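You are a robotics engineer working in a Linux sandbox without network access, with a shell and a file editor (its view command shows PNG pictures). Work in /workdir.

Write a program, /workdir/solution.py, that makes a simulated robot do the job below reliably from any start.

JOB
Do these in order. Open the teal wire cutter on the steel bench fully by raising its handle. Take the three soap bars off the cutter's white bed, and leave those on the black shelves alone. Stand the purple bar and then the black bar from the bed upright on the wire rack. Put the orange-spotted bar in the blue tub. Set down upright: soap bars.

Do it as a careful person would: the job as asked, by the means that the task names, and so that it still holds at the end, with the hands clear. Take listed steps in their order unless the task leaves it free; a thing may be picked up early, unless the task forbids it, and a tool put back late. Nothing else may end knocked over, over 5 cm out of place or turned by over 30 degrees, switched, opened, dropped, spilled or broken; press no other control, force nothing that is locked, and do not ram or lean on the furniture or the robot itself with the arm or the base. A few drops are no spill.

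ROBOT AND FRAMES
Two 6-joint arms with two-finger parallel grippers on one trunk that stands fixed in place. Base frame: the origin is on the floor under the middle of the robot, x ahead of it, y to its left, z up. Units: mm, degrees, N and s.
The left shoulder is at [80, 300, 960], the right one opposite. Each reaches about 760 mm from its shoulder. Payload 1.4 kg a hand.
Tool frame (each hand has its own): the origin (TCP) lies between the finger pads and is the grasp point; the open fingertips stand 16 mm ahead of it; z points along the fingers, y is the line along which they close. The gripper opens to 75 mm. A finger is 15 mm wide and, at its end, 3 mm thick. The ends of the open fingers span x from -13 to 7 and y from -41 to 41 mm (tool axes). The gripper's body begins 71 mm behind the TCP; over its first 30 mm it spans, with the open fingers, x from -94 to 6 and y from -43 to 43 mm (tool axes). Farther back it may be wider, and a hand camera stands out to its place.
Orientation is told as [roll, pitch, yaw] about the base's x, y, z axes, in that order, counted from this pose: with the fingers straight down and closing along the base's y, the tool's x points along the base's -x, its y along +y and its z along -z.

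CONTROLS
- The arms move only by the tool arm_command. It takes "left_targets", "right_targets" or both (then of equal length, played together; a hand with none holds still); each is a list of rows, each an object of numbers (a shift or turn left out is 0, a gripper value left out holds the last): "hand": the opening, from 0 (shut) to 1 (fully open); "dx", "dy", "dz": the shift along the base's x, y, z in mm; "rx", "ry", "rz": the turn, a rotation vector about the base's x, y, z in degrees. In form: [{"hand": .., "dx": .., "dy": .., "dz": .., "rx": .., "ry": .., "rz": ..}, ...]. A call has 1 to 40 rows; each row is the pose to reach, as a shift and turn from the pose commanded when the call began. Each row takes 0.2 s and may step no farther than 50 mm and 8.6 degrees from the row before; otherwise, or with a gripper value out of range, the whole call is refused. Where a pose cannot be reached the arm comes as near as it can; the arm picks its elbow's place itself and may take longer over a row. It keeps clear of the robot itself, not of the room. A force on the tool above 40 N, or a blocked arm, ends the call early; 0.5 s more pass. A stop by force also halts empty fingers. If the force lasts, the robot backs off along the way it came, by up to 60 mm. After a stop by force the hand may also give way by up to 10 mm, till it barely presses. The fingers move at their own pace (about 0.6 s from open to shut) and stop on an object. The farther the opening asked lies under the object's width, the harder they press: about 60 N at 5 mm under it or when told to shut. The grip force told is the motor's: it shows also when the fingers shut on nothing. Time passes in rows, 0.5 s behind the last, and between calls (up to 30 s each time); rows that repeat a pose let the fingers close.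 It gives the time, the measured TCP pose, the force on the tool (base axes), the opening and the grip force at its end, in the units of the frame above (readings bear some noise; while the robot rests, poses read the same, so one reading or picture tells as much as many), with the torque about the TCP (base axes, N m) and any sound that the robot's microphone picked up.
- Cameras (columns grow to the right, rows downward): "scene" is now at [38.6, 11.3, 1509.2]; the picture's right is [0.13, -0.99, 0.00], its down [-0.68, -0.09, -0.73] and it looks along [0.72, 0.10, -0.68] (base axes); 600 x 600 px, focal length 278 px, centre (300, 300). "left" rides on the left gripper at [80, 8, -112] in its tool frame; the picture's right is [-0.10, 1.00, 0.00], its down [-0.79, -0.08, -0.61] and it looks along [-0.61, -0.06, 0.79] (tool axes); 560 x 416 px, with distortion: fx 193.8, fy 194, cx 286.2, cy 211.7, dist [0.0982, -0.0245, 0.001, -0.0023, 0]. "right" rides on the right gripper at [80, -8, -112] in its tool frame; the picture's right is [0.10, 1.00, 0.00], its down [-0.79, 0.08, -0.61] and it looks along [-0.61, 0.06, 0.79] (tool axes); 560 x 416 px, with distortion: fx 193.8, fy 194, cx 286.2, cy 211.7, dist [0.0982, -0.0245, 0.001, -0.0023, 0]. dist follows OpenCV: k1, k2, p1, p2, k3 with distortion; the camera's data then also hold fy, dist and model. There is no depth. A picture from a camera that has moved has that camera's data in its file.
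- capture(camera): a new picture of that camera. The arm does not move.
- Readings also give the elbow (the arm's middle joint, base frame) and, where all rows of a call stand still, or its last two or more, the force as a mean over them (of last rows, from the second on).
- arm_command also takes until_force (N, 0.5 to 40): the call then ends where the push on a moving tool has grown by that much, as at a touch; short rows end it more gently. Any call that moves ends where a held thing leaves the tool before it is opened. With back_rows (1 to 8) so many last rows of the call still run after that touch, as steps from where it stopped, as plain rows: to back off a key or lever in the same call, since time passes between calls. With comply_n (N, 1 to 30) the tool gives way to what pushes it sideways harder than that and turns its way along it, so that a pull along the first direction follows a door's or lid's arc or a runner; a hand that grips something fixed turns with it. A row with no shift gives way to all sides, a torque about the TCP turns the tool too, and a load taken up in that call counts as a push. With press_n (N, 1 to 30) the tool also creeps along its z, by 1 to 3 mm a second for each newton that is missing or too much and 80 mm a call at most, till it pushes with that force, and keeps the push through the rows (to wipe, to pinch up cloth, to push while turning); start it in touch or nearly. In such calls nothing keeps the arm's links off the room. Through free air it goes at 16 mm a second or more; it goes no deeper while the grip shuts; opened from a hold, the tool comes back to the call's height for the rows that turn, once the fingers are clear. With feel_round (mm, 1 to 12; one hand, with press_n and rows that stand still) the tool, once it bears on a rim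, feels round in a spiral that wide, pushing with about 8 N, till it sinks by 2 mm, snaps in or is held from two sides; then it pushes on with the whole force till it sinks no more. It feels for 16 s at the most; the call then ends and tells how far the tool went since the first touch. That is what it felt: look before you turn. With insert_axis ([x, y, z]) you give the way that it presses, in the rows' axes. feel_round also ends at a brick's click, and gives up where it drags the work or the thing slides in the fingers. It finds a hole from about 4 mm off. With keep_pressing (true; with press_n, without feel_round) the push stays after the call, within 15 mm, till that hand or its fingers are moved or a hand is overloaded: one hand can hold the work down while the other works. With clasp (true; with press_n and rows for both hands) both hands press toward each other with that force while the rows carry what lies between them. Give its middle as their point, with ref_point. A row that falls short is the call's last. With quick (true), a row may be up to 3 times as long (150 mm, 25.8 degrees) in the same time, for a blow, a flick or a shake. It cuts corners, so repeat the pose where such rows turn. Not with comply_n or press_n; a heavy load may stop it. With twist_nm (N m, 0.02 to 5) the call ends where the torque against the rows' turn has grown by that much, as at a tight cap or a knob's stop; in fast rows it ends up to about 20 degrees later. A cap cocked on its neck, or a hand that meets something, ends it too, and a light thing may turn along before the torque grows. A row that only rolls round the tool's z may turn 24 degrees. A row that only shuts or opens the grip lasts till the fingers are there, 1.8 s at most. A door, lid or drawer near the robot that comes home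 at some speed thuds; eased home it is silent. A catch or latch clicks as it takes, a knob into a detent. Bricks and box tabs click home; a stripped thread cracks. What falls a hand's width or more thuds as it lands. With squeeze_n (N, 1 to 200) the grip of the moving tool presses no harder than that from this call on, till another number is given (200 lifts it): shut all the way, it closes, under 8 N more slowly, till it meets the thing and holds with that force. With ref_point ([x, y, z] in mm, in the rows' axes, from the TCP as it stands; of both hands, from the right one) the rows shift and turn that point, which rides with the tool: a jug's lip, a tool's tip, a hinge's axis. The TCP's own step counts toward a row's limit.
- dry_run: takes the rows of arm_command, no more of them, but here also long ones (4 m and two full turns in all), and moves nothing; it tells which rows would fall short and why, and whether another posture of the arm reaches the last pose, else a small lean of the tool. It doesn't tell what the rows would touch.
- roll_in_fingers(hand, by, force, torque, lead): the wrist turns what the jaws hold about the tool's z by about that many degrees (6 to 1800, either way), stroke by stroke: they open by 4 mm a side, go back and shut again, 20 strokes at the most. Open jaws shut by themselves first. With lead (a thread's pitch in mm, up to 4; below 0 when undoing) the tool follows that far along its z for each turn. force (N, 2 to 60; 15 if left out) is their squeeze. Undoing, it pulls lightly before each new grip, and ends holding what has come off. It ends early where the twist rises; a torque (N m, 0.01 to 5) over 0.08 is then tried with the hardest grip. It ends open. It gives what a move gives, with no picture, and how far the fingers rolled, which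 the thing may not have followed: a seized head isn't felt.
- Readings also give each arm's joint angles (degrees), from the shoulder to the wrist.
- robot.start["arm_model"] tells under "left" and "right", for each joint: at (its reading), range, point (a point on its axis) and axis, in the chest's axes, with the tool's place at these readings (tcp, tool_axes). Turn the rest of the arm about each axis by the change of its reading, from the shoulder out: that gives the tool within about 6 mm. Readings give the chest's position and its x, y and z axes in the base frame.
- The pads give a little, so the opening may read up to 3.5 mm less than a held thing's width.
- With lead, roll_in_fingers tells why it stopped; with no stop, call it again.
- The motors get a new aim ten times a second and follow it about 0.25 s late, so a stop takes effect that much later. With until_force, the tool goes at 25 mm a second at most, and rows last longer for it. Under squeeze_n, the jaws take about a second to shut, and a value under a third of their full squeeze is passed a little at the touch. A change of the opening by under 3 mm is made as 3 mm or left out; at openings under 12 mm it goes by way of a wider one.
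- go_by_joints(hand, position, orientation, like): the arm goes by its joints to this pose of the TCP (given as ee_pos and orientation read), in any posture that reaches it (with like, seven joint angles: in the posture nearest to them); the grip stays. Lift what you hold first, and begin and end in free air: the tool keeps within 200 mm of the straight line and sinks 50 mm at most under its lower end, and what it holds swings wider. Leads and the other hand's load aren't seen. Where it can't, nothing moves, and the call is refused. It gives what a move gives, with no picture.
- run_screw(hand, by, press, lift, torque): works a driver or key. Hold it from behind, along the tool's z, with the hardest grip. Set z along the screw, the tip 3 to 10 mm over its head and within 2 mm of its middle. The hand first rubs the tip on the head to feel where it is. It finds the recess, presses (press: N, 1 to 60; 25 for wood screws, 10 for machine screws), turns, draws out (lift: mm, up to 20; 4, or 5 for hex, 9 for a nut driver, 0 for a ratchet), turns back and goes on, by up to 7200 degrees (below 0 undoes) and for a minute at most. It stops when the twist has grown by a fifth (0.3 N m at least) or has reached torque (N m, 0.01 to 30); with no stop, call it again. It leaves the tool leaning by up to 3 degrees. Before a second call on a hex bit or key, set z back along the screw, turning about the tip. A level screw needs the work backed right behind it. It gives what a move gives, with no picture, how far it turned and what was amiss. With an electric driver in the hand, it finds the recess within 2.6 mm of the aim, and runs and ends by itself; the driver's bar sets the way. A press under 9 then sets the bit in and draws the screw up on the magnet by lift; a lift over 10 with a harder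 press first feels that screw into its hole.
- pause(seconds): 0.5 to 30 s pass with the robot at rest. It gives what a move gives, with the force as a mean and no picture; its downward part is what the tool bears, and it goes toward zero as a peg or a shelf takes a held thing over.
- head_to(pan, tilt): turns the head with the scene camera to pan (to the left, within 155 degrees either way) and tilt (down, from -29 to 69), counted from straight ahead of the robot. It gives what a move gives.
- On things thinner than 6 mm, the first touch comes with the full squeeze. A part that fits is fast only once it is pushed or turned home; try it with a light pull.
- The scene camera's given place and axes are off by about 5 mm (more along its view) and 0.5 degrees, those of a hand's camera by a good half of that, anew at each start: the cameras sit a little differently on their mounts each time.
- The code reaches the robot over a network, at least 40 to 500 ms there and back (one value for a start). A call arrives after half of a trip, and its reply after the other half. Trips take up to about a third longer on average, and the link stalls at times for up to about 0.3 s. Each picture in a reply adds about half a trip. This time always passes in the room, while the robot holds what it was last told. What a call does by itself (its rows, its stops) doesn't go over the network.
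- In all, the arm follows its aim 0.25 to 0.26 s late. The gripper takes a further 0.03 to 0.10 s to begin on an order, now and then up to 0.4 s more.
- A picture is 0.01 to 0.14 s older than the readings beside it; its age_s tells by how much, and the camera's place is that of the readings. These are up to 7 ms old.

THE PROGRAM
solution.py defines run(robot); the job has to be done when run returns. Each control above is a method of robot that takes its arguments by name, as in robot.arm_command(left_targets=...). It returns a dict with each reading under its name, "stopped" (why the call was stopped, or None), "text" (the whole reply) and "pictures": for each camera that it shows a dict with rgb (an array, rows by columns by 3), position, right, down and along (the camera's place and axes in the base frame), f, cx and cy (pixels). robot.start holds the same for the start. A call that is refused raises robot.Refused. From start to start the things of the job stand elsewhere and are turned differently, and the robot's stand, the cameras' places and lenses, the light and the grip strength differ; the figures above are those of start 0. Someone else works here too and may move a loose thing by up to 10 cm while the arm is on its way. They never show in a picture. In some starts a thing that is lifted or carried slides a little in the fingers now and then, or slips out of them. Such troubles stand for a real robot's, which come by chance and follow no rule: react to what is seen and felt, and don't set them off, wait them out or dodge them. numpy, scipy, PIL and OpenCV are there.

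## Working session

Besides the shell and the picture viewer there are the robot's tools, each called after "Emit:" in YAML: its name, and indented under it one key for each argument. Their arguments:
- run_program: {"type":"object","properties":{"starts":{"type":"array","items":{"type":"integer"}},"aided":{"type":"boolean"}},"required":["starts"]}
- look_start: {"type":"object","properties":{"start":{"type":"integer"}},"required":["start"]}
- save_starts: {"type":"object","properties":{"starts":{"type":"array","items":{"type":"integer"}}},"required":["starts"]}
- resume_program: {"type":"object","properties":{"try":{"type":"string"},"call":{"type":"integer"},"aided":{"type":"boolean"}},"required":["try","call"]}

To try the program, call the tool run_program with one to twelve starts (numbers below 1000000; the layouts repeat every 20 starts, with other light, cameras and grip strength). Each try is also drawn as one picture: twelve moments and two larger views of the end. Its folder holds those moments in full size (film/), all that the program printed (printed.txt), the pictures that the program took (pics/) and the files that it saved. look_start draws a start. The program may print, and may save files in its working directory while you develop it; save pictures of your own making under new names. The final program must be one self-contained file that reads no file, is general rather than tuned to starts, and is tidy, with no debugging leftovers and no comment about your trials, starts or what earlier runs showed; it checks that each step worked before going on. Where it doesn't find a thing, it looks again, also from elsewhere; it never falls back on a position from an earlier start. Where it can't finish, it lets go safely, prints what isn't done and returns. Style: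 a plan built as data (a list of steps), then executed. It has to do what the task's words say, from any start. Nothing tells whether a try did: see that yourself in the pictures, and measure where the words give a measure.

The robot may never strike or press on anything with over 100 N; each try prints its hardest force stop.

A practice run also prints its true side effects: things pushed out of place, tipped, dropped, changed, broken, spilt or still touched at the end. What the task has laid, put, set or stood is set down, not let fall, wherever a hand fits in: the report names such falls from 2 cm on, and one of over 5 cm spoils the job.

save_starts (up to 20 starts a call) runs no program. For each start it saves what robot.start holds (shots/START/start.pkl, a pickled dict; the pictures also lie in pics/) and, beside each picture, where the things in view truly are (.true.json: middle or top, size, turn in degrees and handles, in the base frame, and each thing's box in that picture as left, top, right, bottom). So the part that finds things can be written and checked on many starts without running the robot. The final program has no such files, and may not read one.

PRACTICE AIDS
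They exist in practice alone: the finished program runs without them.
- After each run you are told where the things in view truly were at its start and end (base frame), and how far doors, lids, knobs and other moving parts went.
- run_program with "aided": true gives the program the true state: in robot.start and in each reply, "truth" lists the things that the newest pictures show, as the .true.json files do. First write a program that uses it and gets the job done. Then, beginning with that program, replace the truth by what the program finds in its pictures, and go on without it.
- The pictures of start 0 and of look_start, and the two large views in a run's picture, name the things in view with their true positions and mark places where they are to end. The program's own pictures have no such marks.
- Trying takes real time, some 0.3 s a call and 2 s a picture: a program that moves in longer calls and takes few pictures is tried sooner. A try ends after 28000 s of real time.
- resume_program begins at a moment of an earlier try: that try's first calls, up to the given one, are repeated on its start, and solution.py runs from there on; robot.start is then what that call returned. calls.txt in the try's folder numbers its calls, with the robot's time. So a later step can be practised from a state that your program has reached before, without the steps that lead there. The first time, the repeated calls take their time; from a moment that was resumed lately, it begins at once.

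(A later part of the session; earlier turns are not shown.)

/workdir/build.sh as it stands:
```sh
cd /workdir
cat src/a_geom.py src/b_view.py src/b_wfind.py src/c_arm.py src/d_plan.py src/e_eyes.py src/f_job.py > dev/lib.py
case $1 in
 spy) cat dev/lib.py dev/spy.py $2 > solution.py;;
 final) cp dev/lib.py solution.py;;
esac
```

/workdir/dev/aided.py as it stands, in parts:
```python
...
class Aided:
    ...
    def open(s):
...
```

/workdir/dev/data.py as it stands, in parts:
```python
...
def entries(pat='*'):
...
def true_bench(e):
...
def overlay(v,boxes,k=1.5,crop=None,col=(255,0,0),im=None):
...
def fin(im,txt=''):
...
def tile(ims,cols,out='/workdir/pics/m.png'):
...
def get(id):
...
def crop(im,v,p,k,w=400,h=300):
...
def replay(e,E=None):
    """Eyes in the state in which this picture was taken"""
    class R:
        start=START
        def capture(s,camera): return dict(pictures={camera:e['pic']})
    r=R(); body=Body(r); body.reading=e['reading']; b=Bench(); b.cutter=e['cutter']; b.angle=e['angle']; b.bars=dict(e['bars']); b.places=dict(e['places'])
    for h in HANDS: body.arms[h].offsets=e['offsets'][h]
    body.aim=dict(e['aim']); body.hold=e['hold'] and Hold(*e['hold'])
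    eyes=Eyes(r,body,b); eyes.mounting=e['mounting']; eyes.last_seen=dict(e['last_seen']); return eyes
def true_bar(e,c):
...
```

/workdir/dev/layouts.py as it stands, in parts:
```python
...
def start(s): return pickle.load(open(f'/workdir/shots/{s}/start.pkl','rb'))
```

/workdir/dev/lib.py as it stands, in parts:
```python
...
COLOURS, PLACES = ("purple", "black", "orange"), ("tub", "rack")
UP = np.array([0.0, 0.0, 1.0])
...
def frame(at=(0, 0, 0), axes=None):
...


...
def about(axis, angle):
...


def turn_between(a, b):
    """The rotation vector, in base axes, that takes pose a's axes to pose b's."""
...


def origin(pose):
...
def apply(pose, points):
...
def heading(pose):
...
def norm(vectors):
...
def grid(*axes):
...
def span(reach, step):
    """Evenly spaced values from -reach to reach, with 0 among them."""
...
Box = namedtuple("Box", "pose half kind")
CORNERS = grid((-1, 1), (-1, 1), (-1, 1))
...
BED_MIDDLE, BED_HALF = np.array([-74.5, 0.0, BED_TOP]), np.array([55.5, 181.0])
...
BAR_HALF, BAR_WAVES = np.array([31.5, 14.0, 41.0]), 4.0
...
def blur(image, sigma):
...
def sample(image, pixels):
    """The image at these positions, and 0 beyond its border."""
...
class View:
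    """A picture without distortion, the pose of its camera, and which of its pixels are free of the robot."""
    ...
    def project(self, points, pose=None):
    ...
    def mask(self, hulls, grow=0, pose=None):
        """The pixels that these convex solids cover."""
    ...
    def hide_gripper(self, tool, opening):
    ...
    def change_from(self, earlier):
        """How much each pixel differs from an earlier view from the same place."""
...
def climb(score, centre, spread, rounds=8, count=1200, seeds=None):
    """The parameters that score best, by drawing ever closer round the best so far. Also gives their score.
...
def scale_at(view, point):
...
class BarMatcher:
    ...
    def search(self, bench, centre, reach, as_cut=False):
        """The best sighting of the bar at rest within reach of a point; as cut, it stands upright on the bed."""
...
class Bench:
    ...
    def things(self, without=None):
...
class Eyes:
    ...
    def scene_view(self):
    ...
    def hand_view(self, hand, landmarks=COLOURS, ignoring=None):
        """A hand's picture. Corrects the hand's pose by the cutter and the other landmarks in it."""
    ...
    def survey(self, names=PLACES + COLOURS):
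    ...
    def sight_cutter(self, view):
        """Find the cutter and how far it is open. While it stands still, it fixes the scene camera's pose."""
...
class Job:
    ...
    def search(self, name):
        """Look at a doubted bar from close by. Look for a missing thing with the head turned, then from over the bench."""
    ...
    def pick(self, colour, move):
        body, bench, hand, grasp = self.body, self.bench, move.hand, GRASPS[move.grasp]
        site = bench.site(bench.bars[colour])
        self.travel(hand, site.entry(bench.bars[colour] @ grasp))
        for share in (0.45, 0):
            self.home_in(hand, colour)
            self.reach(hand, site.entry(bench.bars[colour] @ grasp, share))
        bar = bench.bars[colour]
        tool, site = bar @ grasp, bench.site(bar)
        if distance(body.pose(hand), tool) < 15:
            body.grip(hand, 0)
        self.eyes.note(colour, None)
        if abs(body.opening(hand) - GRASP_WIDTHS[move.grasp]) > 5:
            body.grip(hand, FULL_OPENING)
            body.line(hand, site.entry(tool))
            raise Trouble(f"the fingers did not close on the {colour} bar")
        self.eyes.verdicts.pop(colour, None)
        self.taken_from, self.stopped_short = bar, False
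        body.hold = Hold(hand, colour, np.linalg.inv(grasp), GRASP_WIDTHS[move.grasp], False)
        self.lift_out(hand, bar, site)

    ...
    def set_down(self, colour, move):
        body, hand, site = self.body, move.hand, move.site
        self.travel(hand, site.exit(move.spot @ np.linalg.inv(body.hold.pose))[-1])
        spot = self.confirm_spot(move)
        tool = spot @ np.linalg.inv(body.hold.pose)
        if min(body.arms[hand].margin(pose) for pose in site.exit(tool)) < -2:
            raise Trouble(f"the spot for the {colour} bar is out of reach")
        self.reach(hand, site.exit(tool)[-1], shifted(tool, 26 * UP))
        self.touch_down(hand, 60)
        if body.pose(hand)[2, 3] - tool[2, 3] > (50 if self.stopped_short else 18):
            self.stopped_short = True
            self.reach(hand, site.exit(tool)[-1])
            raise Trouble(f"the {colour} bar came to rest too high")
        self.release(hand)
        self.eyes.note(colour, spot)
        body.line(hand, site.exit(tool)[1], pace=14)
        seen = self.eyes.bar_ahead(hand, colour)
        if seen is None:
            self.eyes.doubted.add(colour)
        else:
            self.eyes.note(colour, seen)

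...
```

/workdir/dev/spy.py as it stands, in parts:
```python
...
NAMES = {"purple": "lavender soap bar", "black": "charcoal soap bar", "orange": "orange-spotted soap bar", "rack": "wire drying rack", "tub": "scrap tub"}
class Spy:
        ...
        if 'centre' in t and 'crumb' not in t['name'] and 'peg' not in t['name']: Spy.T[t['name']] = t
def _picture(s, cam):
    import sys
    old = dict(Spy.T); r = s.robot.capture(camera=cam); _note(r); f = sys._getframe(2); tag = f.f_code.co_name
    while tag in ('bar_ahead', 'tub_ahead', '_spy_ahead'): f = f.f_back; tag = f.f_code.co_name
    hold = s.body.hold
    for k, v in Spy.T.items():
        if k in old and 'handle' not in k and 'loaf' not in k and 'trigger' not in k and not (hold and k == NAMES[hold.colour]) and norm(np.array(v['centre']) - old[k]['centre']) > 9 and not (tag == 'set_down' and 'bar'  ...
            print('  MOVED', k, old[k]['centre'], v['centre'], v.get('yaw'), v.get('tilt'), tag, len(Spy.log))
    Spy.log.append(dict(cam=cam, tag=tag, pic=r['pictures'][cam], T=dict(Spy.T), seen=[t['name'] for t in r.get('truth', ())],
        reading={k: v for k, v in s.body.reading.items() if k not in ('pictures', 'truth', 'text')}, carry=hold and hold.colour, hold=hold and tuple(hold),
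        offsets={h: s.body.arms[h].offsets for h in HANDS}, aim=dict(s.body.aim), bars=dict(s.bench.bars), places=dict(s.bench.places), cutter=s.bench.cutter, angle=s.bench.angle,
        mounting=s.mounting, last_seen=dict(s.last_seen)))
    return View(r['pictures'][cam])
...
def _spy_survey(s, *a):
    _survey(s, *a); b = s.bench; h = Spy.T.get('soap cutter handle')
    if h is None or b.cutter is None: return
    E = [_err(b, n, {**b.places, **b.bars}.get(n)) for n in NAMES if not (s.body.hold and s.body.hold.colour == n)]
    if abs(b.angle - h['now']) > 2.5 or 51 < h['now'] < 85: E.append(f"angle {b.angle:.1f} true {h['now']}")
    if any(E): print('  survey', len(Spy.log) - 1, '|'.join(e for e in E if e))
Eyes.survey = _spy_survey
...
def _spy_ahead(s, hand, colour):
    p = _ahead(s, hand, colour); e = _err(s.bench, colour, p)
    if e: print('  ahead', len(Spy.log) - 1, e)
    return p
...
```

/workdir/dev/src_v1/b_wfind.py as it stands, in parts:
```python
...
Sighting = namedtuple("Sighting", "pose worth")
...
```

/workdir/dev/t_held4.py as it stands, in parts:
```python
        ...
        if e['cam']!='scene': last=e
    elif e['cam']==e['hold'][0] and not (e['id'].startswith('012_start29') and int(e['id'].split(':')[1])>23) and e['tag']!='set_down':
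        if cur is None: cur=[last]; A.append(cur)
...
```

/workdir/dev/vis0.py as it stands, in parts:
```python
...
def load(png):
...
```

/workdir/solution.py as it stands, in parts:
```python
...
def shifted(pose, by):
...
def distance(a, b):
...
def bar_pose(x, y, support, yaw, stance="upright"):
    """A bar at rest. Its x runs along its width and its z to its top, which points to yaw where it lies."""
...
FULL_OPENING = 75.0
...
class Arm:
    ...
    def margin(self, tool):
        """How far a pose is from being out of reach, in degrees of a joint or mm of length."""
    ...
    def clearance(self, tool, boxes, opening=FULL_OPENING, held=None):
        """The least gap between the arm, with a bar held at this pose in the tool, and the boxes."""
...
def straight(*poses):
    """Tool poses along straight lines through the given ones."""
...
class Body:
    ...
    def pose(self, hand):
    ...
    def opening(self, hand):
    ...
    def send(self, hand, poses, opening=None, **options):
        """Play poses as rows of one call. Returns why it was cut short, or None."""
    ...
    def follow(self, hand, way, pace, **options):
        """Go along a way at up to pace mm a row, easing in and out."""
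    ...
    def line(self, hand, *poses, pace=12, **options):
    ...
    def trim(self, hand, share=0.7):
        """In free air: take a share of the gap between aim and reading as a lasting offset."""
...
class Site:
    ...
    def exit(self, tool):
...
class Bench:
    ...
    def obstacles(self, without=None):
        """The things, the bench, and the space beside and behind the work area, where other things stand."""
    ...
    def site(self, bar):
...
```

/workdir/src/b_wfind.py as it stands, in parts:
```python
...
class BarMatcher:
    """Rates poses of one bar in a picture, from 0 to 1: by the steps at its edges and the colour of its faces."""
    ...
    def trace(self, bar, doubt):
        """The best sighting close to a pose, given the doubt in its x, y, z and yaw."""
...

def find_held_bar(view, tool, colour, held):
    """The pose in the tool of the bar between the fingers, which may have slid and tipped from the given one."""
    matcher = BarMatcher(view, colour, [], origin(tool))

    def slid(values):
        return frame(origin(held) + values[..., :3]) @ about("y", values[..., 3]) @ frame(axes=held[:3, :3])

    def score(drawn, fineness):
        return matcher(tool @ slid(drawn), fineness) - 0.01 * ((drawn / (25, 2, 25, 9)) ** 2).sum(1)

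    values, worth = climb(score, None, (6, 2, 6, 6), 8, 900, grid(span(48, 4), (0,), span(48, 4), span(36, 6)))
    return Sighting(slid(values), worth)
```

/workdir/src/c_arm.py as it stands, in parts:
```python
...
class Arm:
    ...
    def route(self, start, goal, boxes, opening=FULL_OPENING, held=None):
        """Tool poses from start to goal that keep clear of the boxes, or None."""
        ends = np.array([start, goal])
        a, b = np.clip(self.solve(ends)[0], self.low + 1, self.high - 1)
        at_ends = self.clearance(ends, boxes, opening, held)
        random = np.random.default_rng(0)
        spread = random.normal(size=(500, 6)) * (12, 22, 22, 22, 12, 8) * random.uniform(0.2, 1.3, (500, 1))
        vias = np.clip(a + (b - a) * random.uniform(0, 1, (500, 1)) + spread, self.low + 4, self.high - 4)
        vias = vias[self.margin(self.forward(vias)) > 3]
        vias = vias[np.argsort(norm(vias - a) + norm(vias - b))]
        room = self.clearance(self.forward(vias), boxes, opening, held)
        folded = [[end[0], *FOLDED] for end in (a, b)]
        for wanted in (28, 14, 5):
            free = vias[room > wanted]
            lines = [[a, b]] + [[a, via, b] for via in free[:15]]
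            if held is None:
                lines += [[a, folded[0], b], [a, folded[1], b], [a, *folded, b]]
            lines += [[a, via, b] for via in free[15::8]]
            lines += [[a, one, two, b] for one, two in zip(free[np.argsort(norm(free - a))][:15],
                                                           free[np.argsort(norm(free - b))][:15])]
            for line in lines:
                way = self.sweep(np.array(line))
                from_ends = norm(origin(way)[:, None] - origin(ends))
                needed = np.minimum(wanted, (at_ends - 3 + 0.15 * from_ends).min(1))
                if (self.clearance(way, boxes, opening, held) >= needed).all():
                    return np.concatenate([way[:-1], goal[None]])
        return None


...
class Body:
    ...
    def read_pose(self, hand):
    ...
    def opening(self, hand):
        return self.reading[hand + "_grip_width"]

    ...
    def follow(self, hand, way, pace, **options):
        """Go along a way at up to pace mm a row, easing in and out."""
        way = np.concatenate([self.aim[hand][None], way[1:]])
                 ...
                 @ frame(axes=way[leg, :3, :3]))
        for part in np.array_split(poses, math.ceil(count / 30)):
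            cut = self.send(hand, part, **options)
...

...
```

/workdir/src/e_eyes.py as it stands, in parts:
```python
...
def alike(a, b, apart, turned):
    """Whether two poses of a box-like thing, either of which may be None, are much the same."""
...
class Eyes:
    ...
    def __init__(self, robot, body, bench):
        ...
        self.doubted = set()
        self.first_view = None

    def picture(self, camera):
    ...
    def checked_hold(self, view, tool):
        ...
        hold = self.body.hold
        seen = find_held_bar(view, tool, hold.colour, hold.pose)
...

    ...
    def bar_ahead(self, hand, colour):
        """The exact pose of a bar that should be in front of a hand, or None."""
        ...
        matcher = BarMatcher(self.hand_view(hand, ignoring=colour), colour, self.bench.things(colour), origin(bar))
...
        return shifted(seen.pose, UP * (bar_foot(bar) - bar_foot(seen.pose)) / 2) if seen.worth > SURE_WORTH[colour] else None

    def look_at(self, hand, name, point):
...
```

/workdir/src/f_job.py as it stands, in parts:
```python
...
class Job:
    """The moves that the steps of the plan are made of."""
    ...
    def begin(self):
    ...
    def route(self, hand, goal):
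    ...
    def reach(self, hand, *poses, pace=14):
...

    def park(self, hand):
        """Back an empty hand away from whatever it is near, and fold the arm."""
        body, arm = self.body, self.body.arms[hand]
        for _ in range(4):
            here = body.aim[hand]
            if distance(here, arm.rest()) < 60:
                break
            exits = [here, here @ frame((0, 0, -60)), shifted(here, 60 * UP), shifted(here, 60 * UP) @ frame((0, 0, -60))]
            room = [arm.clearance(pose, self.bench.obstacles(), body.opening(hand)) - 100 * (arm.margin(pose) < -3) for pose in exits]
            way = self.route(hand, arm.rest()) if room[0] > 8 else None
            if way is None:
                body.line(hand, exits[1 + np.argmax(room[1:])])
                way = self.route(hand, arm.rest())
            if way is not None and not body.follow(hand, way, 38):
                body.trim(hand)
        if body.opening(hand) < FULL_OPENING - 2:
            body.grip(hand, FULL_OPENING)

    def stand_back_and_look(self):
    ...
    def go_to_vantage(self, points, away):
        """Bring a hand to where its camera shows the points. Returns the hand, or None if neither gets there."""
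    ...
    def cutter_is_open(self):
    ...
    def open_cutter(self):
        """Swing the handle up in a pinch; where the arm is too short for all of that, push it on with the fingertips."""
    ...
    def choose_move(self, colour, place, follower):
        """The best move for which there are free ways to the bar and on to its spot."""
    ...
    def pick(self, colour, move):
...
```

```bash
cd /workdir && cat > /tmp/sub.py <<'E'
def sub(f,a,b):
    f='/workdir/'+f; s=open(f).read(); assert s.count(a)==1,(f,a,s.count(a)); open(f,'w').write(s.replace(a,b))
def between(f,a,b,new):
    f='/workdir/'+f; s=open(f).read(); i=s.index(a); j=s.index(b,i) if b else len(s); open(f,'w').write(s[:i]+new+s[j:])
E
cp /tmp/sub.py dev/sub.py; cd dev; python - <<'E'
from sub import *
sub('src/c_arm.py','math.ceil(count / 30)','math.ceil(count / 20)')
sub('src/c_arm.py','for wanted in (28, 14, 5):','for wanted, rise in ((36, 0.35), (25, 0.2), (14, 0.15), (5, 0.1)):')
sub('src/c_arm.py','at_ends - 3 + 0.15 * from_ends','at_ends - 3 + rise * from_ends')
between('src/b_wfind.py','def find_held_bar',None,'''class Marbling:
    """The pattern on the face that a bar turns to a camera, by which it is known again in later pictures."""

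    def __init__(self, matcher, bar):
        eye = apply(np.linalg.inv(bar), origin(matcher.view.pose))
        axis = np.argmax(np.abs(eye) / BAR_HALF)
        points = grid(*[[math.copysign(half, eye[n])] if n == axis else span(half - 4, 2) for n, half in enumerate(BAR_HALF)])
        pixels, shown = matcher.shown(apply(bar, points))
        self.points, self.marks = points[shown], sample(self.marks_in(matcher), pixels[shown])

    @staticmethod
    def marks_in(matcher):
        tones = matcher.tones * (1, 0.4, 0.4)
        return np.tanh(4 * (blur(tones, 0.9 * matcher.scale) - blur(tones, 2.7 * matcher.scale)))

    def find(self, view, tool, colour, held):
        """The pose in the tool of the bar between the fingers, which may have slid and tipped from the given one."""
        matcher = BarMatcher(view, colour, [], origin(tool))
        marks, axes = self.marks_in(matcher), tool[:3, :3]

        def slid(values):
            down = np.multiply.outer(values[..., 3], -UP @ axes * (1, 0, 1))
            return frame(origin(held) + values[..., :3] + down) @ about("y", values[..., 4]) @ frame(axes=held[:3, :3])

        def score(drawn, fineness):
            poses = tool @ slid(drawn)
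            seen = sample(marks, view.project(apply(poses, self.points))).reshape(len(poses), -1)
            likeness = seen @ self.marks.ravel() / (norm(seen) * norm(self.marks.ravel()) + 1e-6)
            return likeness + 0.5 * matcher(poses, fineness) - 0.03 * ((drawn / (7, 2, 7, 60, 10)) ** 2).sum(1)

        values, worth = climb(score, None, (3, 1, 3, 3, 4), 6, 450, grid(span(5, 5), (0,), span(5, 5), range(-6, 54, 2), span(24, 6)))
        return Sighting(slid(values), worth)
''')
sub('src/e_eyes.py','''        seen = find_held_bar(view, tool, hold.colour, hold.pose)
        return hold._replace(pose=seen.pose) if seen.worth > 0.45 and not alike(seen.pose, hold.pose, 10, 10) else hold''',
'''        seen = self.marbling.find(view, tool, hold.colour, hold.pose)
        return hold._replace(pose=seen.pose) if seen.worth > 0.5 and not alike(seen.pose, hold.pose, 7, 7) else hold''')
sub('src/e_eyes.py','''        self.first_view = None
''','''        self.first_view = self.marbling = None
''')
sub('src/e_eyes.py','''        seen = matcher.trace(bar, (11, 10, 2.5, 3))
''','''        seen = matcher.trace(bar, (11, 10, 2.5, 3))
        self.marbling = Marbling(matcher, seen.pose)
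''')
E
cd /workdir; sh build.sh lib; cd dev; cat > t_held5.py <<'E'
from data import *
from multiprocessing import Pool
def episode(L):
    ref,rest=L[0],L[1:]; c=rest[0]['carry']; h=rest[0]['cam']; eyes=replay(ref); eyes.bar_ahead(h,c); held=rest[0]['hold'][2]; out=[]
    for e in rest:
        u=View(e['pic']); tool=read_pose(e,h); u.hide_gripper(tool,e['reading'][h+'_grip_width']); t0=time.time()
        s=eyes.marbling.find(u,tool,c,held); out.append((e['id'][2:].replace('_start','_'),c,s.worth,np.r_[(origin(s.pose)-origin(held))@held[:3,:3],turn_between(held,s.pose)[1]],time.time()-t0))
    return out
A=[]; last=None
for e in entries(sys.argv[1]):
    if not e.get('hold'):
        cur=None
        if e['cam']!='scene': last=e
    elif e['cam']==e['hold'][0] and not (e['id'].startswith('012_start29') and int(e['id'].split(':')[1])>23) and e['tag'] in ('lift_out','confirm_spot'):
        if cur is None: cur=[last]; A.append(cur)
        cur.append(e)
R=sum(Pool(2).map(episode,A),[]); R.sort(key=lambda r:norm(r[3]))
for id,c,w,d,t in R[-14:]: print(id,c[0],'%.2f'%w,d.round().astype(int),end=' | ')
print(len(R),np.median([r[3] for r in R],0),np.std([r[3] for r in R[:-10]],0),np.sort([100*r[2] for r in R])[:8],R[0][4])
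E
OMP_NUM_THREADS=1 python t_held5.py '01[23]_*'
```

```text
3_27:26 b 0.63 [-5  0 -3 10] | 3_27:27 b 0.60 [-5  0 -4 10] | 3_21:40 o 0.81 [ 4  1 -7 10] | 2_31:14 b 0.68 [ -6   0 -11   3] | 2_28:23 o 0.86 [  3   1 -10  13] | 3_21:42 o 0.84 [ 4  1 -9 13] | 3_29:28 o 0.90 [  3   1 -14  10] | 2_29:23 b 0.96 [  5   0 -33 -10] | 2_29:20 b 0.96 [  7  -1 -33 -12] | 2_29:10 p 1.02 [  6   0 -36  -8] | 2_29:7 p 0.98 [  8   0 -35 -12] | 2_29:17 b 0.87 [  8   0 -31 -20] | 3_29:14 b 0.94 [ -6  -1 -44   6] | 3_29:16 b 1.01 [ -4   0 -45   1] | 41 [-1.6 -0.1 -3.   2. ] [2.7 1.  2.6 4. ] [60.  62.7 65.2 68.3 68.3 70.1 70.6 74.3] 0.1357269287109375
```

```bash
cd /workdir/dev && python - <<'E'
from sub import *
sub('src/b_wfind.py','likeness + 0.5 * matcher(poses, fineness) - 0.03 * ((drawn / (7, 2, 7, 60, 10))','likeness + 0.3 * matcher(poses, fineness) - 0.03 * ((drawn / (7, 2, 7, 60, 7))')
sub('src/e_eyes.py','seen.worth > 0.5 and not','seen.worth > 0.4 and not')
between('src/f_job.py','    def park(self, hand):','        if body.opening(hand) < FULL_OPENING - 2:','''    def park(self, hand):
        """Back an empty hand away from whatever it is near, and fold the arm."""
        body, arm = self.body, self.body.arms[hand]
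        for _ in range(4):
            here = body.aim[hand]
            if distance(here, arm.rest()) < 60:
                break
            exits = [shifted(here, up * UP) @ frame((0, 0, -back)) for up, back in ((0, 0), (0, 60), (50, 0), (30, 50))]
            room = [arm.clearance(straight(here, pose)[3:] if n else here, self.bench.obstacles(), body.opening(hand)).mean()
                    - 100 * (arm.margin(pose) < -3) for n, pose in enumerate(exits)]
            way = self.route(hand, arm.rest()) if room[0] > 30 else None
            if way is None:
                body.line(hand, exits[1 + np.argmax(room[1:])], pace=16)
                way = self.route(hand, arm.rest())
            if way is not None and not body.follow(hand, way, 38):
                body.trim(hand)
''')
E
cat > drop.py <<'E'


def run(robot):
    job = Job(robot); body, bench, eyes = job.body, job.bench, job.eyes
    rnd = np.random.default_rng(int(abs(robot.start['left_ee_pos'][0] * 1000 + robot.start['right_ee_pos'][1] * 77)))
    try:
        job.begin()
        while not job.cutter_is_open():
            job.open_cutter(); job.stand_back_and_look()
        for colour, place in (("purple", "rack"), ("black", "rack"), ("orange", "tub")):
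            try:
                bench.crumbs = []
                move = job.choose_move(colour, place, None); hand = move.hand; mode = rnd.choice([0, 1, 1, 1, 2])
                if mode == 0:
                    job.lift_out = lambda hand, bar, site: job.reach(hand, *site.exit(bar @ np.linalg.inv(body.hold.pose))[1:rnd.choice([2, 3])])
                job.pick(colour, move); job.__dict__.pop('lift_out', None)
                if mode:
                    way = job.route(hand, move.site.exit(move.spot @ np.linalg.inv(body.hold.pose))[-1]); n = len(way) if mode == 2 else int(len(way) * rnd.uniform(0.3, 0.8))
                    body.follow(hand, way[:max(n - 3, 2)], 28)
                    body.send(hand, way[[max(n - 3, 1), max(n - 2, 1), n - 1]], opening=36)
                else:
                    body.send(hand, shifted(body.aim[hand], np.array([(0, 0, 2), (0, 0, 4), (0, 0, 6)])), opening=36)
                p = origin(body.pose(hand)); body.hold = None; eyes.last_seen[colour] = p; eyes.picture(hand)
                body.line(hand, shifted(body.aim[hand], 40 * UP) @ frame((0, 0, -30))); job.park(hand); eyes.picture('scene')
                t = Spy.T[NAMES[colour]]; print(colour, mode, p.round(), t['centre'], t['yaw'], t['tilt'])
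                c = apply(bench.cutter, np.array(t['centre']) - (*Spy.T['soap cutter handle']['pivot'][:2], 890))
                bench.bars[colour] = bar_pose(*c[:2], t['foot_top_z'][0], 0)
                for away in (280, 190):
                    h = job.go_to_vantage(c + np.r_[rnd.normal(size=2) * 15, 0] + grid((-50, 50), (-50, 50), (0,)), away)
                    if h: eyes.picture(h); job.park(h)
            except Trouble as t:
                print(colour, t); job.__dict__.pop('lift_out', None); job.stand_back_and_look()
    finally:
        pickle.dump(Spy.log, open('log.pkl', 'wb'))
E
cd ..; sed -i "s/^def _picture(s, cam):/QUIET = False\ndef _picture(s, cam):/" dev/spy.py; sh build.sh spy dev/drop.py; python - <<'E'
s=open('/workdir/solution.py').read()
s=s.replace("print('  MOVED'","0 and print('  MOVED'").replace("if any(E): print('  survey'","if 0: print('  survey'").replace("if e: print('  ahead'","if 0: print('  ahead'")
open('/workdir/solution.py','w').write(s)
E
```

```text
(no output)
```

Emit:
run_program:
  starts: [32,33,34,35,36,37]
  aided: true

```text
start 32: the program ran to its end; ended at 230 s after 98 calls; force stops 0; side effects: lavender tipped; charcoal tipped; lavender was dropped, not set down; charcoal was dropped, not set down; lavender soap bar was let fall 13 cm into its place; charcoal soap bar was let fall 9 cm into its place; picture: runs/014_start32/film.png
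truly, at the start (base frame, mm): soap cutter handle middle [684.0, 50.0, 1054.0], turned to 50.0 degrees (shut 0.0, open 74.0); lavender soap bar middle [605.0, -106.0, 965.0], turned 88.0 degrees; wire drying rack top [570.0, -319.0, 912.0], turned 89.0 degrees; charcoal soap bar middle [605.0, 6.0, 965.0], turned 92.0 degrees; orange-spotted soap bar middle [605.0, 150.0, 965.0], turned 90.0 degrees; scrap tub middle [500.0, 360.0, 930.0], turned 90.0 degrees; wire drying rack middle [570.0, -319.0, 901.0], turned 89.0 degrees; eleventh wire peg middle [578.0, 198.0, 1104.0], turned to -0.0 degrees (shut 0.0, open 360.0); sponge middle [600.0, -530.0, 906.0]; wire soap cutter middle [574.0, 50.0, 922.0], turned 90.0 degrees; eighth wire peg middle [578.0, 113.0, 1104.0], turned to -0.0 degrees (shut 0.0, open 360.0); alcohol spray bottle middle [480.0, -690.0, 1002.0], turned -90.0 degrees
truly, at the end (base frame, mm): soap cutter handle middle [759.0, 50.0, 1039.0], turned to 86.0 degrees (shut 0.0, open 74.0); lavender soap bar middle [479.0, -204.0, 904.0], turned -99.0 degrees; wire drying rack top [570.0, -319.0, 912.0], turned 89.0 degrees; charcoal soap bar middle [433.0, 8.0, 922.0], turned 90.0 degrees; orange-spotted soap bar middle [509.0, 146.0, 904.0], turned -110.0 degrees; scrap tub middle [500.0, 360.0, 930.0], turned 90.0 degrees; alcohol spray bottle trigger middle [480.0, -659.0, 1070.0], turned to -0.0 degrees (shut 0.0, open 20.0); alcohol spray bottle middle [480.0, -690.0, 1002.0], turned -90.0 degrees
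truly, parts that move: soap cutter handle turns from 0 (shut) to 74 (open) degrees: 50 at the start, 49.9 to 86 on the way, 86 at the end; eleventh wire peg turns from 0 (shut) to 360 (open) degrees: -0 at the start, -0 to -0 on the way, -0 at the end; eighth wire peg turns from 0 (shut) to 360 (open) degrees: -0 at the start, -0 to -0 on the way, -0 at the end; soap box flap turns from 0 (shut) to 135 (open) degrees: 135 at the start, 135 to 135 on the way, 135 at the end; ninth wire peg turns from 0 (shut) to 360 (open) degrees: 0 at the start, 0 to 0 on the way, 0 at the end; tenth wire peg turns from 0 (shut) to 360 (open) degrees: -0 at the start, -0 to -0 on the way, -0 at the end; seventh wire peg turns from 0 (shut) to 360 (open) degrees: -0 at the start, -0 to -0 on the way, -0 at the end; sixth wire peg turns from 0 (shut) to 360 (open) degrees: 0 at the start, 0 to 0 on the way, 0 at the end
purple 1 [ 512. -183. 1034.] [479.0, -204.0, 904.0] -99.0 90
black 0 [ 512.    5. 1039.] [433.0, 8.0, 922.0] 90.0 90
orange 1 [ 510.  238. 1110.] [509.0, 146.0, 904.0] -110.0 90

start 33: the program ran to its end; ended at 269 s after 100 calls; force stops 0; side effects: lavender was dropped, not set down; charcoal was dropped, not set down; lavender soap bar was let fall 6 cm into its place; charcoal soap bar was let fall 10 cm into its place; picture: runs/014_start33/film.png
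truly, at the start (base frame, mm): soap cutter handle middle [634.0, 150.0, 1054.0], turned to 50.0 degrees (shut 0.0, open 74.0); lavender soap bar middle [555.0, -6.0, 965.0], turned 88.0 degrees; wire drying rack top [447.0, -212.0, 912.0], turned -101.0 degrees; charcoal soap bar middle [555.0, 106.0, 965.0], turned 92.0 degrees; orange-spotted soap bar middle [555.0, 250.0, 965.0], turned 90.0 degrees; scrap tub middle [450.0, 460.0, 930.0], turned 90.0 degrees; alcohol spray bottle trigger middle [430.0, -559.0, 1070.0], turned to -0.0 degrees (shut 0.0, open 20.0); eleventh wire peg middle [528.0, 298.0, 1104.0], turned to -0.0 degrees (shut 0.0, open 360.0); alcohol spray bottle middle [430.0, -590.0, 1002.0], turned -90.0 degrees; wire soap cutter middle [524.0, 150.0, 922.0], turned 90.0 degrees; sponge middle [550.0, -430.0, 906.0]; wire drying rack middle [447.0, -212.0, 901.0], turned -101.0 degrees; second wire peg middle [528.0, 41.0, 1104.0], turned to -0.0 degrees (shut 0.0, open 360.0); first wire peg middle [528.0, 13.0, 1104.0], turned to 0.0 degrees (shut 0.0, open 360.0)
truly, at the end (base frame, mm): soap cutter handle middle [709.0, 150.0, 1039.0], turned to 86.0 degrees (shut 0.0, open 74.0); lavender soap bar middle [454.0, -171.0, 953.0], turned 74.0 degrees; wire drying rack top [449.0, -212.0, 912.0], turned -101.0 degrees; charcoal soap bar middle [462.0, -250.0, 953.0], turned 71.0 degrees; orange-spotted soap bar middle [453.0, 290.0, 920.0], turned -100.0 degrees; scrap tub middle [450.0, 460.0, 930.0], turned 90.0 degrees; alcohol spray bottle middle [430.0, -590.0, 1002.0], turned -90.0 degrees
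truly, parts that move: soap cutter handle turns from 0 (shut) to 74 (open) degrees: 50 at the start, 49.7 to 86 on the way, 86 at the end; alcohol spray bottle trigger turns from 0 (shut) to 20 (open) degrees: -0 at the start, -0 to -0 on the way, -0 at the end; eleventh wire peg turns from 0 (shut) to 360 (open) degrees: -0 at the start, -0 to -0 on the way, -0 at the end; second wire peg turns from 0 (shut) to 360 (open) degrees: -0 at the start, -0 to -0 on the way, -0 at the end; first wire peg turns from 0 (shut) to 360 (open) degrees: 0 at the start, 0 to 0 on the way, -0 at the end; eighth wire peg turns from 0 (shut) to 360 (open) degrees: -0 at the start, -0 to -0 on the way, -0 at the end; seventh wire peg turns from 0 (shut) to 360 (open) degrees: -0 at the start, -0 to -0 on the way, -0 at the end; ninth wire peg turns from 0 (shut) to 360 (open) degrees: 0 at the start, 0 to 0 on the way, 0 at the end
purple 2 [ 443. -209. 1025.] [453.0, -171.0, 953.0] 74.0 0
black 2 [ 432. -268. 1028.] [462.0, -250.0, 953.0] 71.0 0
orange 1 [ 454.  406. 1077.] [453.0, 290.0, 920.0] -100.0 114

start 34: the program ran to its end; ended at 234 s after 98 calls; force stops 0; side effects: charcoal tipped; charcoal was dropped, not set down; lavender was dropped, not set down; lavender soap bar was let fall 23 cm into its place; charcoal soap bar was let fall 27 cm into its place; picture: runs/014_start34/film.png
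truly, at the start (base frame, mm): soap cutter handle middle [634.0, 50.0, 1054.0], turned to 50.0 degrees (shut 0.0, open 74.0); lavender soap bar middle [555.0, -106.0, 965.0], turned 88.0 degrees; wire drying rack top [461.0, -305.0, 912.0], turned -139.0 degrees; charcoal soap bar middle [555.0, 6.0, 965.0], turned 92.0 degrees; orange-spotted soap bar middle [555.0, 150.0, 965.0], turned 90.0 degrees; scrap tub middle [450.0, 360.0, 930.0], turned 90.0 degrees; soap crumb middle [468.0, 334.0, 896.0], turned -113.0 degrees; soap crumb middle [480.0, 363.0, 896.0], turned -33.0 degrees; eleventh wire peg middle [528.0, 198.0, 1104.0], turned to -0.0 degrees (shut 0.0, open 360.0); tenth wire peg middle [528.0, 170.0, 1104.0], turned to -0.0 degrees (shut 0.0, open 360.0); alcohol spray bottle trigger middle [430.0, -659.0, 1070.0], turned to -0.0 degrees (shut 0.0, open 20.0); ninth wire peg middle [528.0, 141.0, 1104.0], turned to 0.0 degrees (shut 0.0, open 360.0); wire drying rack middle [461.0, -305.0, 901.0], turned -139.0 degrees; eighth wire peg middle [528.0, 113.0, 1104.0], turned to -0.0 degrees (shut 0.0, open 360.0); alcohol spray bottle middle [430.0, -690.0, 1002.0], turned -90.0 degrees; seventh wire peg middle [528.0, 84.0, 1104.0], turned to -0.0 degrees (shut 0.0, open 360.0)
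truly, at the end (base frame, mm): soap cutter handle middle [709.0, 50.0, 1039.0], turned to 86.0 degrees (shut 0.0, open 74.0); lavender soap bar middle [490.0, -150.0, 934.0], turned 78.0 degrees; wire drying rack top [458.0, -311.0, 912.0], turned -140.0 degrees; charcoal soap bar middle [479.0, -289.0, 926.0], turned 43.0 degrees; orange-spotted soap bar middle [509.0, 267.0, 932.0], turned 80.0 degrees; scrap tub middle [451.0, 362.0, 930.0], turned 91.0 degrees; alcohol spray bottle trigger middle [430.0, -659.0, 1070.0], turned to -0.0 degrees (shut 0.0, open 20.0); alcohol spray bottle middle [430.0, -690.0, 1002.0], turned -90.0 degrees; soap crumb middle [421.0, 332.0, 896.0], turned 8.0 degrees; wire drying rack middle [458.0, -311.0, 901.0], turned -140.0 degrees
truly, parts that move: soap cutter handle turns from 0 (shut) to 74 (open) degrees: 50 at the start, 50 to 86 on the way, 86 at the end; eleventh wire peg turns from 0 (shut) to 360 (open) degrees: -0 at the start, -0 to -0 on the way, -0 at the end; tenth wire peg turns from 0 (shut) to 360 (open) degrees: -0 at the start, -0 to -0 on the way, -0 at the end; alcohol spray bottle trigger turns from 0 (shut) to 20 (open) degrees: -0 at the start, -0 to -0 on the way, -0 at the end; ninth wire peg turns from 0 (shut) to 360 (open) degrees: 0 at the start, 0 to 0 on the way, 0 at the end; eighth wire peg turns from 0 (shut) to 360 (open) degrees: -0 at the start, -0 to -0 on the way, -0 at the end; seventh wire peg turns from 0 (shut) to 360 (open) degrees: -0 at the start, -0 to -0 on the way, -0 at the end; sixth wire peg turns from 0 (shut) to 360 (open) degrees: 0 at the start, 0 to 0 on the way, 0 at the end
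purple 1 [ 483. -185. 1153.] [489.0, -164.0, 932.0] 82.0 0
black 1 [ 485. -235. 1175.] [479.0, -289.0, 926.0] 43.0 90
orange 1 [ 463.  291. 1081.] [509.0, 267.0, 932.0] 80.0 0

start 35: the program ran to its end; ended at 218 s after 98 calls; force stops 0; side effects: lavender tipped; charcoal tipped; lavender was dropped, not set down; charcoal was dropped, not set down; lavender soap bar was let fall 11 cm into its place; charcoal soap bar was let fall 11 cm into its place; picture: runs/014_start35/film.png
truly, at the start (base frame, mm): soap cutter handle middle [684.0, 100.0, 1054.0], turned to 50.0 degrees (shut 0.0, open 74.0); lavender soap bar middle [605.0, -56.0, 965.0], turned 88.0 degrees; wire drying rack top [490.0, -300.0, 912.0], turned -156.0 degrees; charcoal soap bar middle [605.0, 56.0, 965.0], turned 92.0 degrees; orange-spotted soap bar middle [605.0, 200.0, 965.0], turned 90.0 degrees; scrap tub middle [500.0, 410.0, 930.0], turned 90.0 degrees; wire drying rack middle [490.0, -300.0, 901.0], turned -156.0 degrees; sponge middle [600.0, -480.0, 906.0]; wire soap cutter middle [574.0, 100.0, 922.0], turned 90.0 degrees; alcohol spray bottle middle [480.0, -640.0, 1002.0], turned -90.0 degrees; alcohol spray bottle trigger middle [480.0, -609.0, 1070.0], turned to -0.0 degrees (shut 0.0, open 20.0)
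truly, at the end (base frame, mm): soap cutter handle middle [759.0, 100.0, 1039.0], turned to 86.0 degrees (shut 0.0, open 74.0); lavender soap bar middle [499.0, -5.0, 904.0], turned -106.0 degrees; wire drying rack top [491.0, -301.0, 912.0], turned -156.0 degrees; charcoal soap bar middle [521.0, -267.0, 926.0], turned -78.0 degrees; orange-spotted soap bar middle [513.0, 206.0, 904.0], turned -83.0 degrees; scrap tub middle [500.0, 410.0, 930.0], turned 90.0 degrees; alcohol spray bottle trigger middle [480.0, -609.0, 1070.0], turned to -0.0 degrees (shut 0.0, open 20.0); alcohol spray bottle middle [480.0, -640.0, 1002.0], turned -90.0 degrees
truly, parts that move: soap cutter handle turns from 0 (shut) to 74 (open) degrees: 50 at the start, 50 to 86 on the way, 86 at the end; alcohol spray bottle trigger turns from 0 (shut) to 20 (open) degrees: -0 at the start, -0 to -0 on the way, -0 at the end; ninth wire peg turns from 0 (shut) to 360 (open) degrees: 0 at the start, 0 to 0 on the way, 0 at the end; tenth wire peg turns from 0 (shut) to 360 (open) degrees: -0 at the start, -0 to -0 on the way, -0 at the end; eighth wire peg turns from 0 (shut) to 360 (open) degrees: -0 at the start, -0 to -0 on the way, -0 at the end; eleventh wire peg turns from 0 (shut) to 360 (open) degrees: -0 at the start, -0 to -0 on the way, -0 at the end; seventh wire peg turns from 0 (shut) to 360 (open) degrees: -0 at the start, -0 to -0 on the way, -0 at the end; sixth wire peg turns from 0 (shut) to 360 (open) degrees: 0 at the start, 0 to 0 on the way, 0 at the end
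purple 0 [ 509.  -56. 1038.] [499.0, -5.0, 904.0] -106.0 90
black 2 [ 431. -323. 1022.] [521.0, -267.0, 926.0] -78.0 90
orange 1 [ 512.  301. 1104.] [513.0, 206.0, 904.0] -83.0 90

start 36: the program ran to its end; ended at 197 s after 72 calls; force stops 0; side effects: lavender tipped; lavender was dropped, not set down; lavender soap bar was let fall 16 cm into its place; picture: runs/014_start36/film.png
truly, at the start (base frame, mm): soap cutter handle middle [634.0, 150.0, 1054.0], turned to 50.0 degrees (shut 0.0, open 74.0); lavender soap bar middle [555.0, -6.0, 965.0], turned 88.0 degrees; wire drying rack top [548.0, -231.0, 912.0], turned -12.0 degrees; charcoal soap bar middle [555.0, 106.0, 965.0], turned 92.0 degrees; orange-spotted soap bar middle [555.0, 250.0, 965.0], turned 90.0 degrees; scrap tub middle [450.0, 460.0, 930.0], turned 90.0 degrees; alcohol spray bottle trigger middle [430.0, -559.0, 1070.0], turned to -0.0 degrees (shut 0.0, open 20.0); alcohol spray bottle middle [430.0, -590.0, 1002.0], turned -90.0 degrees; eighth wire peg middle [528.0, 213.0, 1104.0], turned to -0.0 degrees (shut 0.0, open 360.0); seventh wire peg middle [528.0, 184.0, 1104.0], turned to -0.0 degrees (shut 0.0, open 360.0); sixth wire peg middle [528.0, 155.0, 1104.0], turned to 0.0 degrees (shut 0.0, open 360.0); fifth wire peg middle [528.0, 127.0, 1104.0], turned to 0.0 degrees (shut 0.0, open 360.0); fourth wire peg middle [528.0, 98.0, 1104.0], turned to -0.0 degrees (shut 0.0, open 360.0); wire soap cutter middle [524.0, 150.0, 922.0], turned 90.0 degrees; third wire peg middle [528.0, 70.0, 1104.0], turned to -0.0 degrees (shut 0.0, open 360.0); sponge middle [550.0, -430.0, 906.0]
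truly, at the end (base frame, mm): soap cutter handle middle [709.0, 150.0, 1039.0], turned to 86.0 degrees (shut 0.0, open 74.0); lavender soap bar middle [583.0, 48.0, 954.0], turned 139.0 degrees; wire drying rack top [548.0, -231.0, 912.0], turned -12.0 degrees; charcoal soap bar middle [558.0, 113.0, 965.0], turned 107.0 degrees; orange-spotted soap bar middle [561.0, 369.0, 922.0], turned 91.0 degrees; scrap tub middle [450.0, 460.0, 930.0], turned 90.0 degrees; alcohol spray bottle trigger middle [430.0, -559.0, 1070.0], turned to -0.0 degrees (shut 0.0, open 20.0); alcohol spray bottle middle [430.0, -590.0, 1002.0], turned -90.0 degrees; soap crumb middle [420.0, 431.0, 896.0], turned 7.0 degrees; soap crumb middle [468.0, 434.0, 896.0], turned -113.0 degrees
truly, parts that move: soap cutter handle turns from 0 (shut) to 74 (open) degrees: 50 at the start, 50 to 86 on the way, 86 at the end; alcohol spray bottle trigger turns from 0 (shut) to 20 (open) degrees: -0 at the start, -0 to -0 on the way, -0 at the end; eighth wire peg turns from 0 (shut) to 360 (open) degrees: -0 at the start, -0 to -0 on the way, -0 at the end; seventh wire peg turns from 0 (shut) to 360 (open) degrees: -0 at the start, -0 to -0 on the way, -0 at the end; sixth wire peg turns from 0 (shut) to 360 (open) degrees: 0 at the start, 0 to 0 on the way, 0 at the end; fifth wire peg turns from 0 (shut) to 360 (open) degrees: 0 at the start, 0 to 0 on the way, 0 at the end; fourth wire peg turns from 0 (shut) to 360 (open) degrees: -0 at the start, -0 to -0 on the way, -0 at the end; third wire peg turns from 0 (shut) to 360 (open) degrees: -0 at the start, -0 to -0 on the way, -0 at the end
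purple 1 [ 546.  -33. 1122.] [583.0, 48.0, 954.0] 139.0 90
black no way to move the black bar
orange 1 [ 476.  392. 1082.] [561.0, 369.0, 922.0] 91.0 90

start 37: the program ran to its end; ended at 232 s after 102 calls; force stops 0; side effects: lavender tipped; lavender was dropped, not set down; charcoal was dropped, not set down; lavender soap bar was let fall 11 cm into its place; charcoal soap bar was let fall 16 cm into its place; picture: runs/014_start37/film.png
truly, at the start (base frame, mm): soap cutter handle middle [734.0, 50.0, 1054.0], turned to 50.0 degrees (shut 0.0, open 74.0); lavender soap bar middle [655.0, -106.0, 965.0], turned 88.0 degrees; charcoal soap bar middle [655.0, 6.0, 965.0], turned 92.0 degrees; orange-spotted soap bar middle [655.0, 150.0, 965.0], turned 90.0 degrees; scrap tub middle [550.0, 360.0, 930.0], turned 90.0 degrees; wire drying rack middle [494.0, -355.0, 901.0], turned 95.0 degrees; eleventh wire peg middle [628.0, 198.0, 1104.0], turned to -0.0 degrees (shut 0.0, open 360.0); sponge middle [650.0, -530.0, 906.0]; wire soap cutter middle [624.0, 50.0, 922.0], turned 90.0 degrees
truly, at the end (base frame, mm): soap cutter handle middle [809.0, 50.0, 1039.0], turned to 86.0 degrees (shut 0.0, open 74.0); lavender soap bar middle [554.0, -185.0, 914.0], turned 91.0 degrees; wire drying rack top [493.0, -358.0, 912.0], turned 94.0 degrees; charcoal soap bar middle [577.0, -91.0, 932.0], turned 110.0 degrees; orange-spotted soap bar middle [688.0, 143.0, 954.0], turned 82.0 degrees; scrap tub middle [550.0, 360.0, 930.0], turned 90.0 degrees; alcohol spray bottle trigger middle [530.0, -659.0, 1070.0], turned to -0.0 degrees (shut 0.0, open 20.0)
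truly, parts that move: soap cutter handle turns from 0 (shut) to 74 (open) degrees: 50 at the start, 50 to 86 on the way, 86 at the end; eleventh wire peg turns from 0 (shut) to 360 (open) degrees: -0 at the start, -0 to -0 on the way, 0 at the end; alcohol spray bottle trigger turns from 0 (shut) to 20 (open) degrees: -0 at the start, -0 to -0 on the way, -0 at the end; tenth wire peg turns from 0 (shut) to 360 (open) degrees: -0 at the start, -0 to -0 on the way, -0 at the end; ninth wire peg turns from 0 (shut) to 360 (open) degrees: 0 at the start, 0 to 0 on the way, 0 at the end; eighth wire peg turns from 0 (shut) to 360 (open) degrees: -0 at the start, -0 to -0 on the way, -0 at the end; seventh wire peg turns from 0 (shut) to 360 (open) degrees: -0 at the start, -0 to -0 on the way, -0 at the end; second wire peg turns from 0 (shut) to 360 (open) degrees: -0 at the start, -0 to -0 on the way, -0 at the end
purple 1 [ 553. -180. 1073.] [554.0, -185.0, 914.0] 91.0 75
black 1 [ 570. -142. 1138.] [577.0, -91.0, 932.0] 110.0 0
orange 0 [ 652.  145. 1042.] [688.0, 143.0, 954.0] 82.0 90
```

```bash
cd /workdir/dev && cat > mk_cases.py <<'E'
from data import *
from multiprocessing import Pool
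import os
def run(r):
    out=[]; first=None; seen=set()
    for e in entries(r):
        if 'mounting' not in e or 'places' not in e: return []
        if e['hold'] or 'soap cutter handle' not in e['T']: continue
        eyes=replay(e); b=eyes.bench
        if e['cam']=='scene':
            if e['cutter'] is None: eyes.survey(PLACES); e['cutter']=b.cutter; v=first=eyes.first_view
            else:
                v=eyes.scene_view(); eyes.sight_cutter(v)
                if alike(v.told,first.told,1,.15):
                    over_bed = apply(b.cutter, BED_MIDDLE + (CORNERS + UP) * (*BED_HALF + 10, BAR_HALF[2] + 3)); v.news=np.maximum(v.change_from(first),v.mask([over_bed]))
        elif e['tag'] in ('home_in','look_at','run','set_down') and e['reading'][e['cam']+'_grip_width']>45: v=None
        else: continue
        tb=true_bench(e); M=e['cutter']@np.linalg.inv(tb.cutter)
        if abs(heading(tb.cutter))>1: break
        for c,n in NAMES.items():
            if n not in e['seen']: continue
            t=e['T'][n]; p=apply(M,np.array(t['centre'],float)); h=t['centre'][2]-t['foot_top_z'][0]
            st='upright' if t['tilt']<8 else 'lean' if abs(t['tilt']-90)>8 else 'flat' if h<22 else 'on edge'
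            if e['cam']=='scene':
                key=(c,tuple(np.round(p/20)),round(b.angle/30))
                if key in seen: continue
                seen.add(key); u=v
            else:
                tool=eyes.body.pose(e['cam']); l=apply(np.linalg.inv(tool),p)
                if e['tag']!='run' and (abs(l[1])>45 or norm(l)>330): continue
                if e['tag'] in('run',) and norm(p[:2]-origin(b.bars.get(c,np.eye(4)))[:2])>6: continue
                u=eyes.hand_view(e['cam'],ignoring=c); px=u.project(p[None])[0]
                if not (60<px[0]<500 and 40<px[1]<380) or norm(p-origin(u.pose))>400: continue
            out.append(dict(id=e['id'][1:].replace('_start','_'),c=c,pic=e['pic'],pose=u.pose,free=u.free>0,news=u.news.astype(np.float16),bench=copy.deepcopy(b),p=p,yaw=t['yaw']+90+heading(M),st=st,tag=e['tag'],cam=e['cam'],first=u is first))
    return out
for r in sys.argv[1:]:
    runs=[x.split('/')[-1] for x in sorted(glob.glob(f'/workdir/runs/{r}_*'))]
    C=sum(Pool(2).map(run,runs,1),[]); pickle.dump(C,open(f'/tmp/cases_{r}.pkl','wb')); print(r,Counter((c['cam']=='scene',c['st']) for c in C))
E
cd ..; sh build.sh lib; cd dev; time OMP_NUM_THREADS=1 python mk_cases.py 012 013 014
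```

```text
012 Counter({(True, 'upright'): 34, (False, 'upright'): 32})
013 Counter({(False, 'upright'): 41, (True, 'upright'): 35, (True, 'flat'): 1, (True, 'lean'): 1, (False, 'lean'): 1})
014 Counter({(True, 'upright'): 41, (False, 'upright'): 34, (True, 'flat'): 6, (True, 'on edge'): 4, (True, 'lean'): 3})
real	3m59.933s
user	6m16.675s
sys	0m59.458s
```

```bash
cd /workdir/dev && cat > t_match.py <<'E'
from data import *
import lib,os
from multiprocessing import Pool
if os.environ.get('X'): exec(open(os.environ['X']).read(),lib.__dict__)
CASES=sum((pickle.load(open(f,'rb')) for f in sorted(glob.glob('/tmp/cases_*.pkl'))),[])
def view_of(k):
    v=View(k['pic']); v.pose=k['pose']; v.free=k['free'].astype(np.float32); v.news=k['news'].astype(np.float32); return v
def stance(p): return 'upright' if p[2,2]>.9 else 'flat' if abs(p[2,1])>.9 else 'on edge'
def one(n):
    k=CASES[n]; v=view_of(k); b=k['bench']; c=k['c']; r=np.random.default_rng(n)
    centre=apply(b.cutter,BED_MIDDLE) if k['first'] else k['p']+np.r_[r.normal(size=2)*25,0]
    m=lib.BarMatcher(v,c,b.things(c),centre); s=m.search(b,centre,220 if k['first'] else 400 if k['cam']=='scene' else 140,as_cut=k['first'])
    d=origin(s.pose)-k['p']; a=(heading(s.pose)-k['yaw']+90)%180-90 if k['st']=='upright'==stance(s.pose) else 0
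    return n,s,d,a,stance(s.pose)
def show(rs,cols=8):
    ims=[]
    for n,s,d,a,st in rs:
        k=CASES[n]; v=view_of(k); z=1.6/scale_at(v,k['p']); im=crop(overlay(v,[Box(s.pose,BAR_HALF,'x')],z,col=(255,0,0)),v,k['p'],z,200,200)
        ims.append(fin(im if k['cam']=='scene' else im[::-1,::-1],'%d %s %.2f'%(n,st[:4],s.worth)))
    tile(ims,cols)
if __name__=='__main__':
    sel=[n for n,k in enumerate(CASES) if eval(sys.argv[1])]; R=Pool(2).map(one,sel,4); pickle.dump(R,open('/tmp/last.pkl','wb')); bad=[]
    for sc in (True,False):
      for up in (True,False):
        line=''
        for c in COLOURS:
            rs=[r for r in R if (CASES[r[0]]['cam']=='scene')==sc and (CASES[r[0]]['st']=='upright')==up and CASES[r[0]]['c']==c and CASES[r[0]]['st']!='lean']
            ok=[r for r in rs if r[4]==CASES[r[0]]['st'] and norm(r[2])<15 and abs(r[3])<(20 if sc else 12)]; no=[r for r in rs if not any(r is o for o in ok)]; bad+=no
            if ok: line+=' | %s %d/%d e%.1f w%.2f,%.2f bad<%.2f'%(c[0],len(ok),len(rs),np.mean([norm(r[2]) for r in ok]),min(r[1].worth for r in ok),np.median([r[1].worth for r in ok]),max([r[1].worth for r in no]+[0]))
        if line: print('scene' if sc else 'hand ','up' if up else 'ly',line)
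    if bad: show(bad[:40])
E
time OMP_NUM_THREADS=1 python t_match.py True
```

```text
scene up  | p 38/38 e2.8 w0.57,0.63 bad<0.00 | b 31/37 e2.7 w0.51,0.62 bad<0.64 | o 34/35 e2.2 w0.65,0.67 bad<0.64
scene ly  | p 3/4 e3.8 w0.40,0.60 bad<0.38 | b 1/3 e7.1 w0.50,0.50 bad<0.52 | o 2/4 e4.0 w0.68,0.68 bad<0.67
hand  up  | p 22/39 e6.2 w0.49,0.58 bad<0.57 | b 20/36 e7.7 w0.52,0.60 bad<0.66 | o 24/32 e5.5 w0.59,0.64 bad<0.67
real	1m2.757s
user	1m49.478s
sys	0m11.763s
```

```bash
cd /workdir/dev && python -c "
from data import *
print(Counter((e['tag'],e['cam']) for e in entries('014_*')))"
```

```text
Counter({('<module>', 'left'): 26, ('<module>', 'right'): 25, ('home_in', 'right'): 22, ('<module>', 'scene'): 17, ('parked', 'scene'): 13, ('approach_handle', 'left'): 12, ('home_in', 'left'): 12, ('lift_out', 'right'): 9, ('lift_out', 'left'): 5})
```

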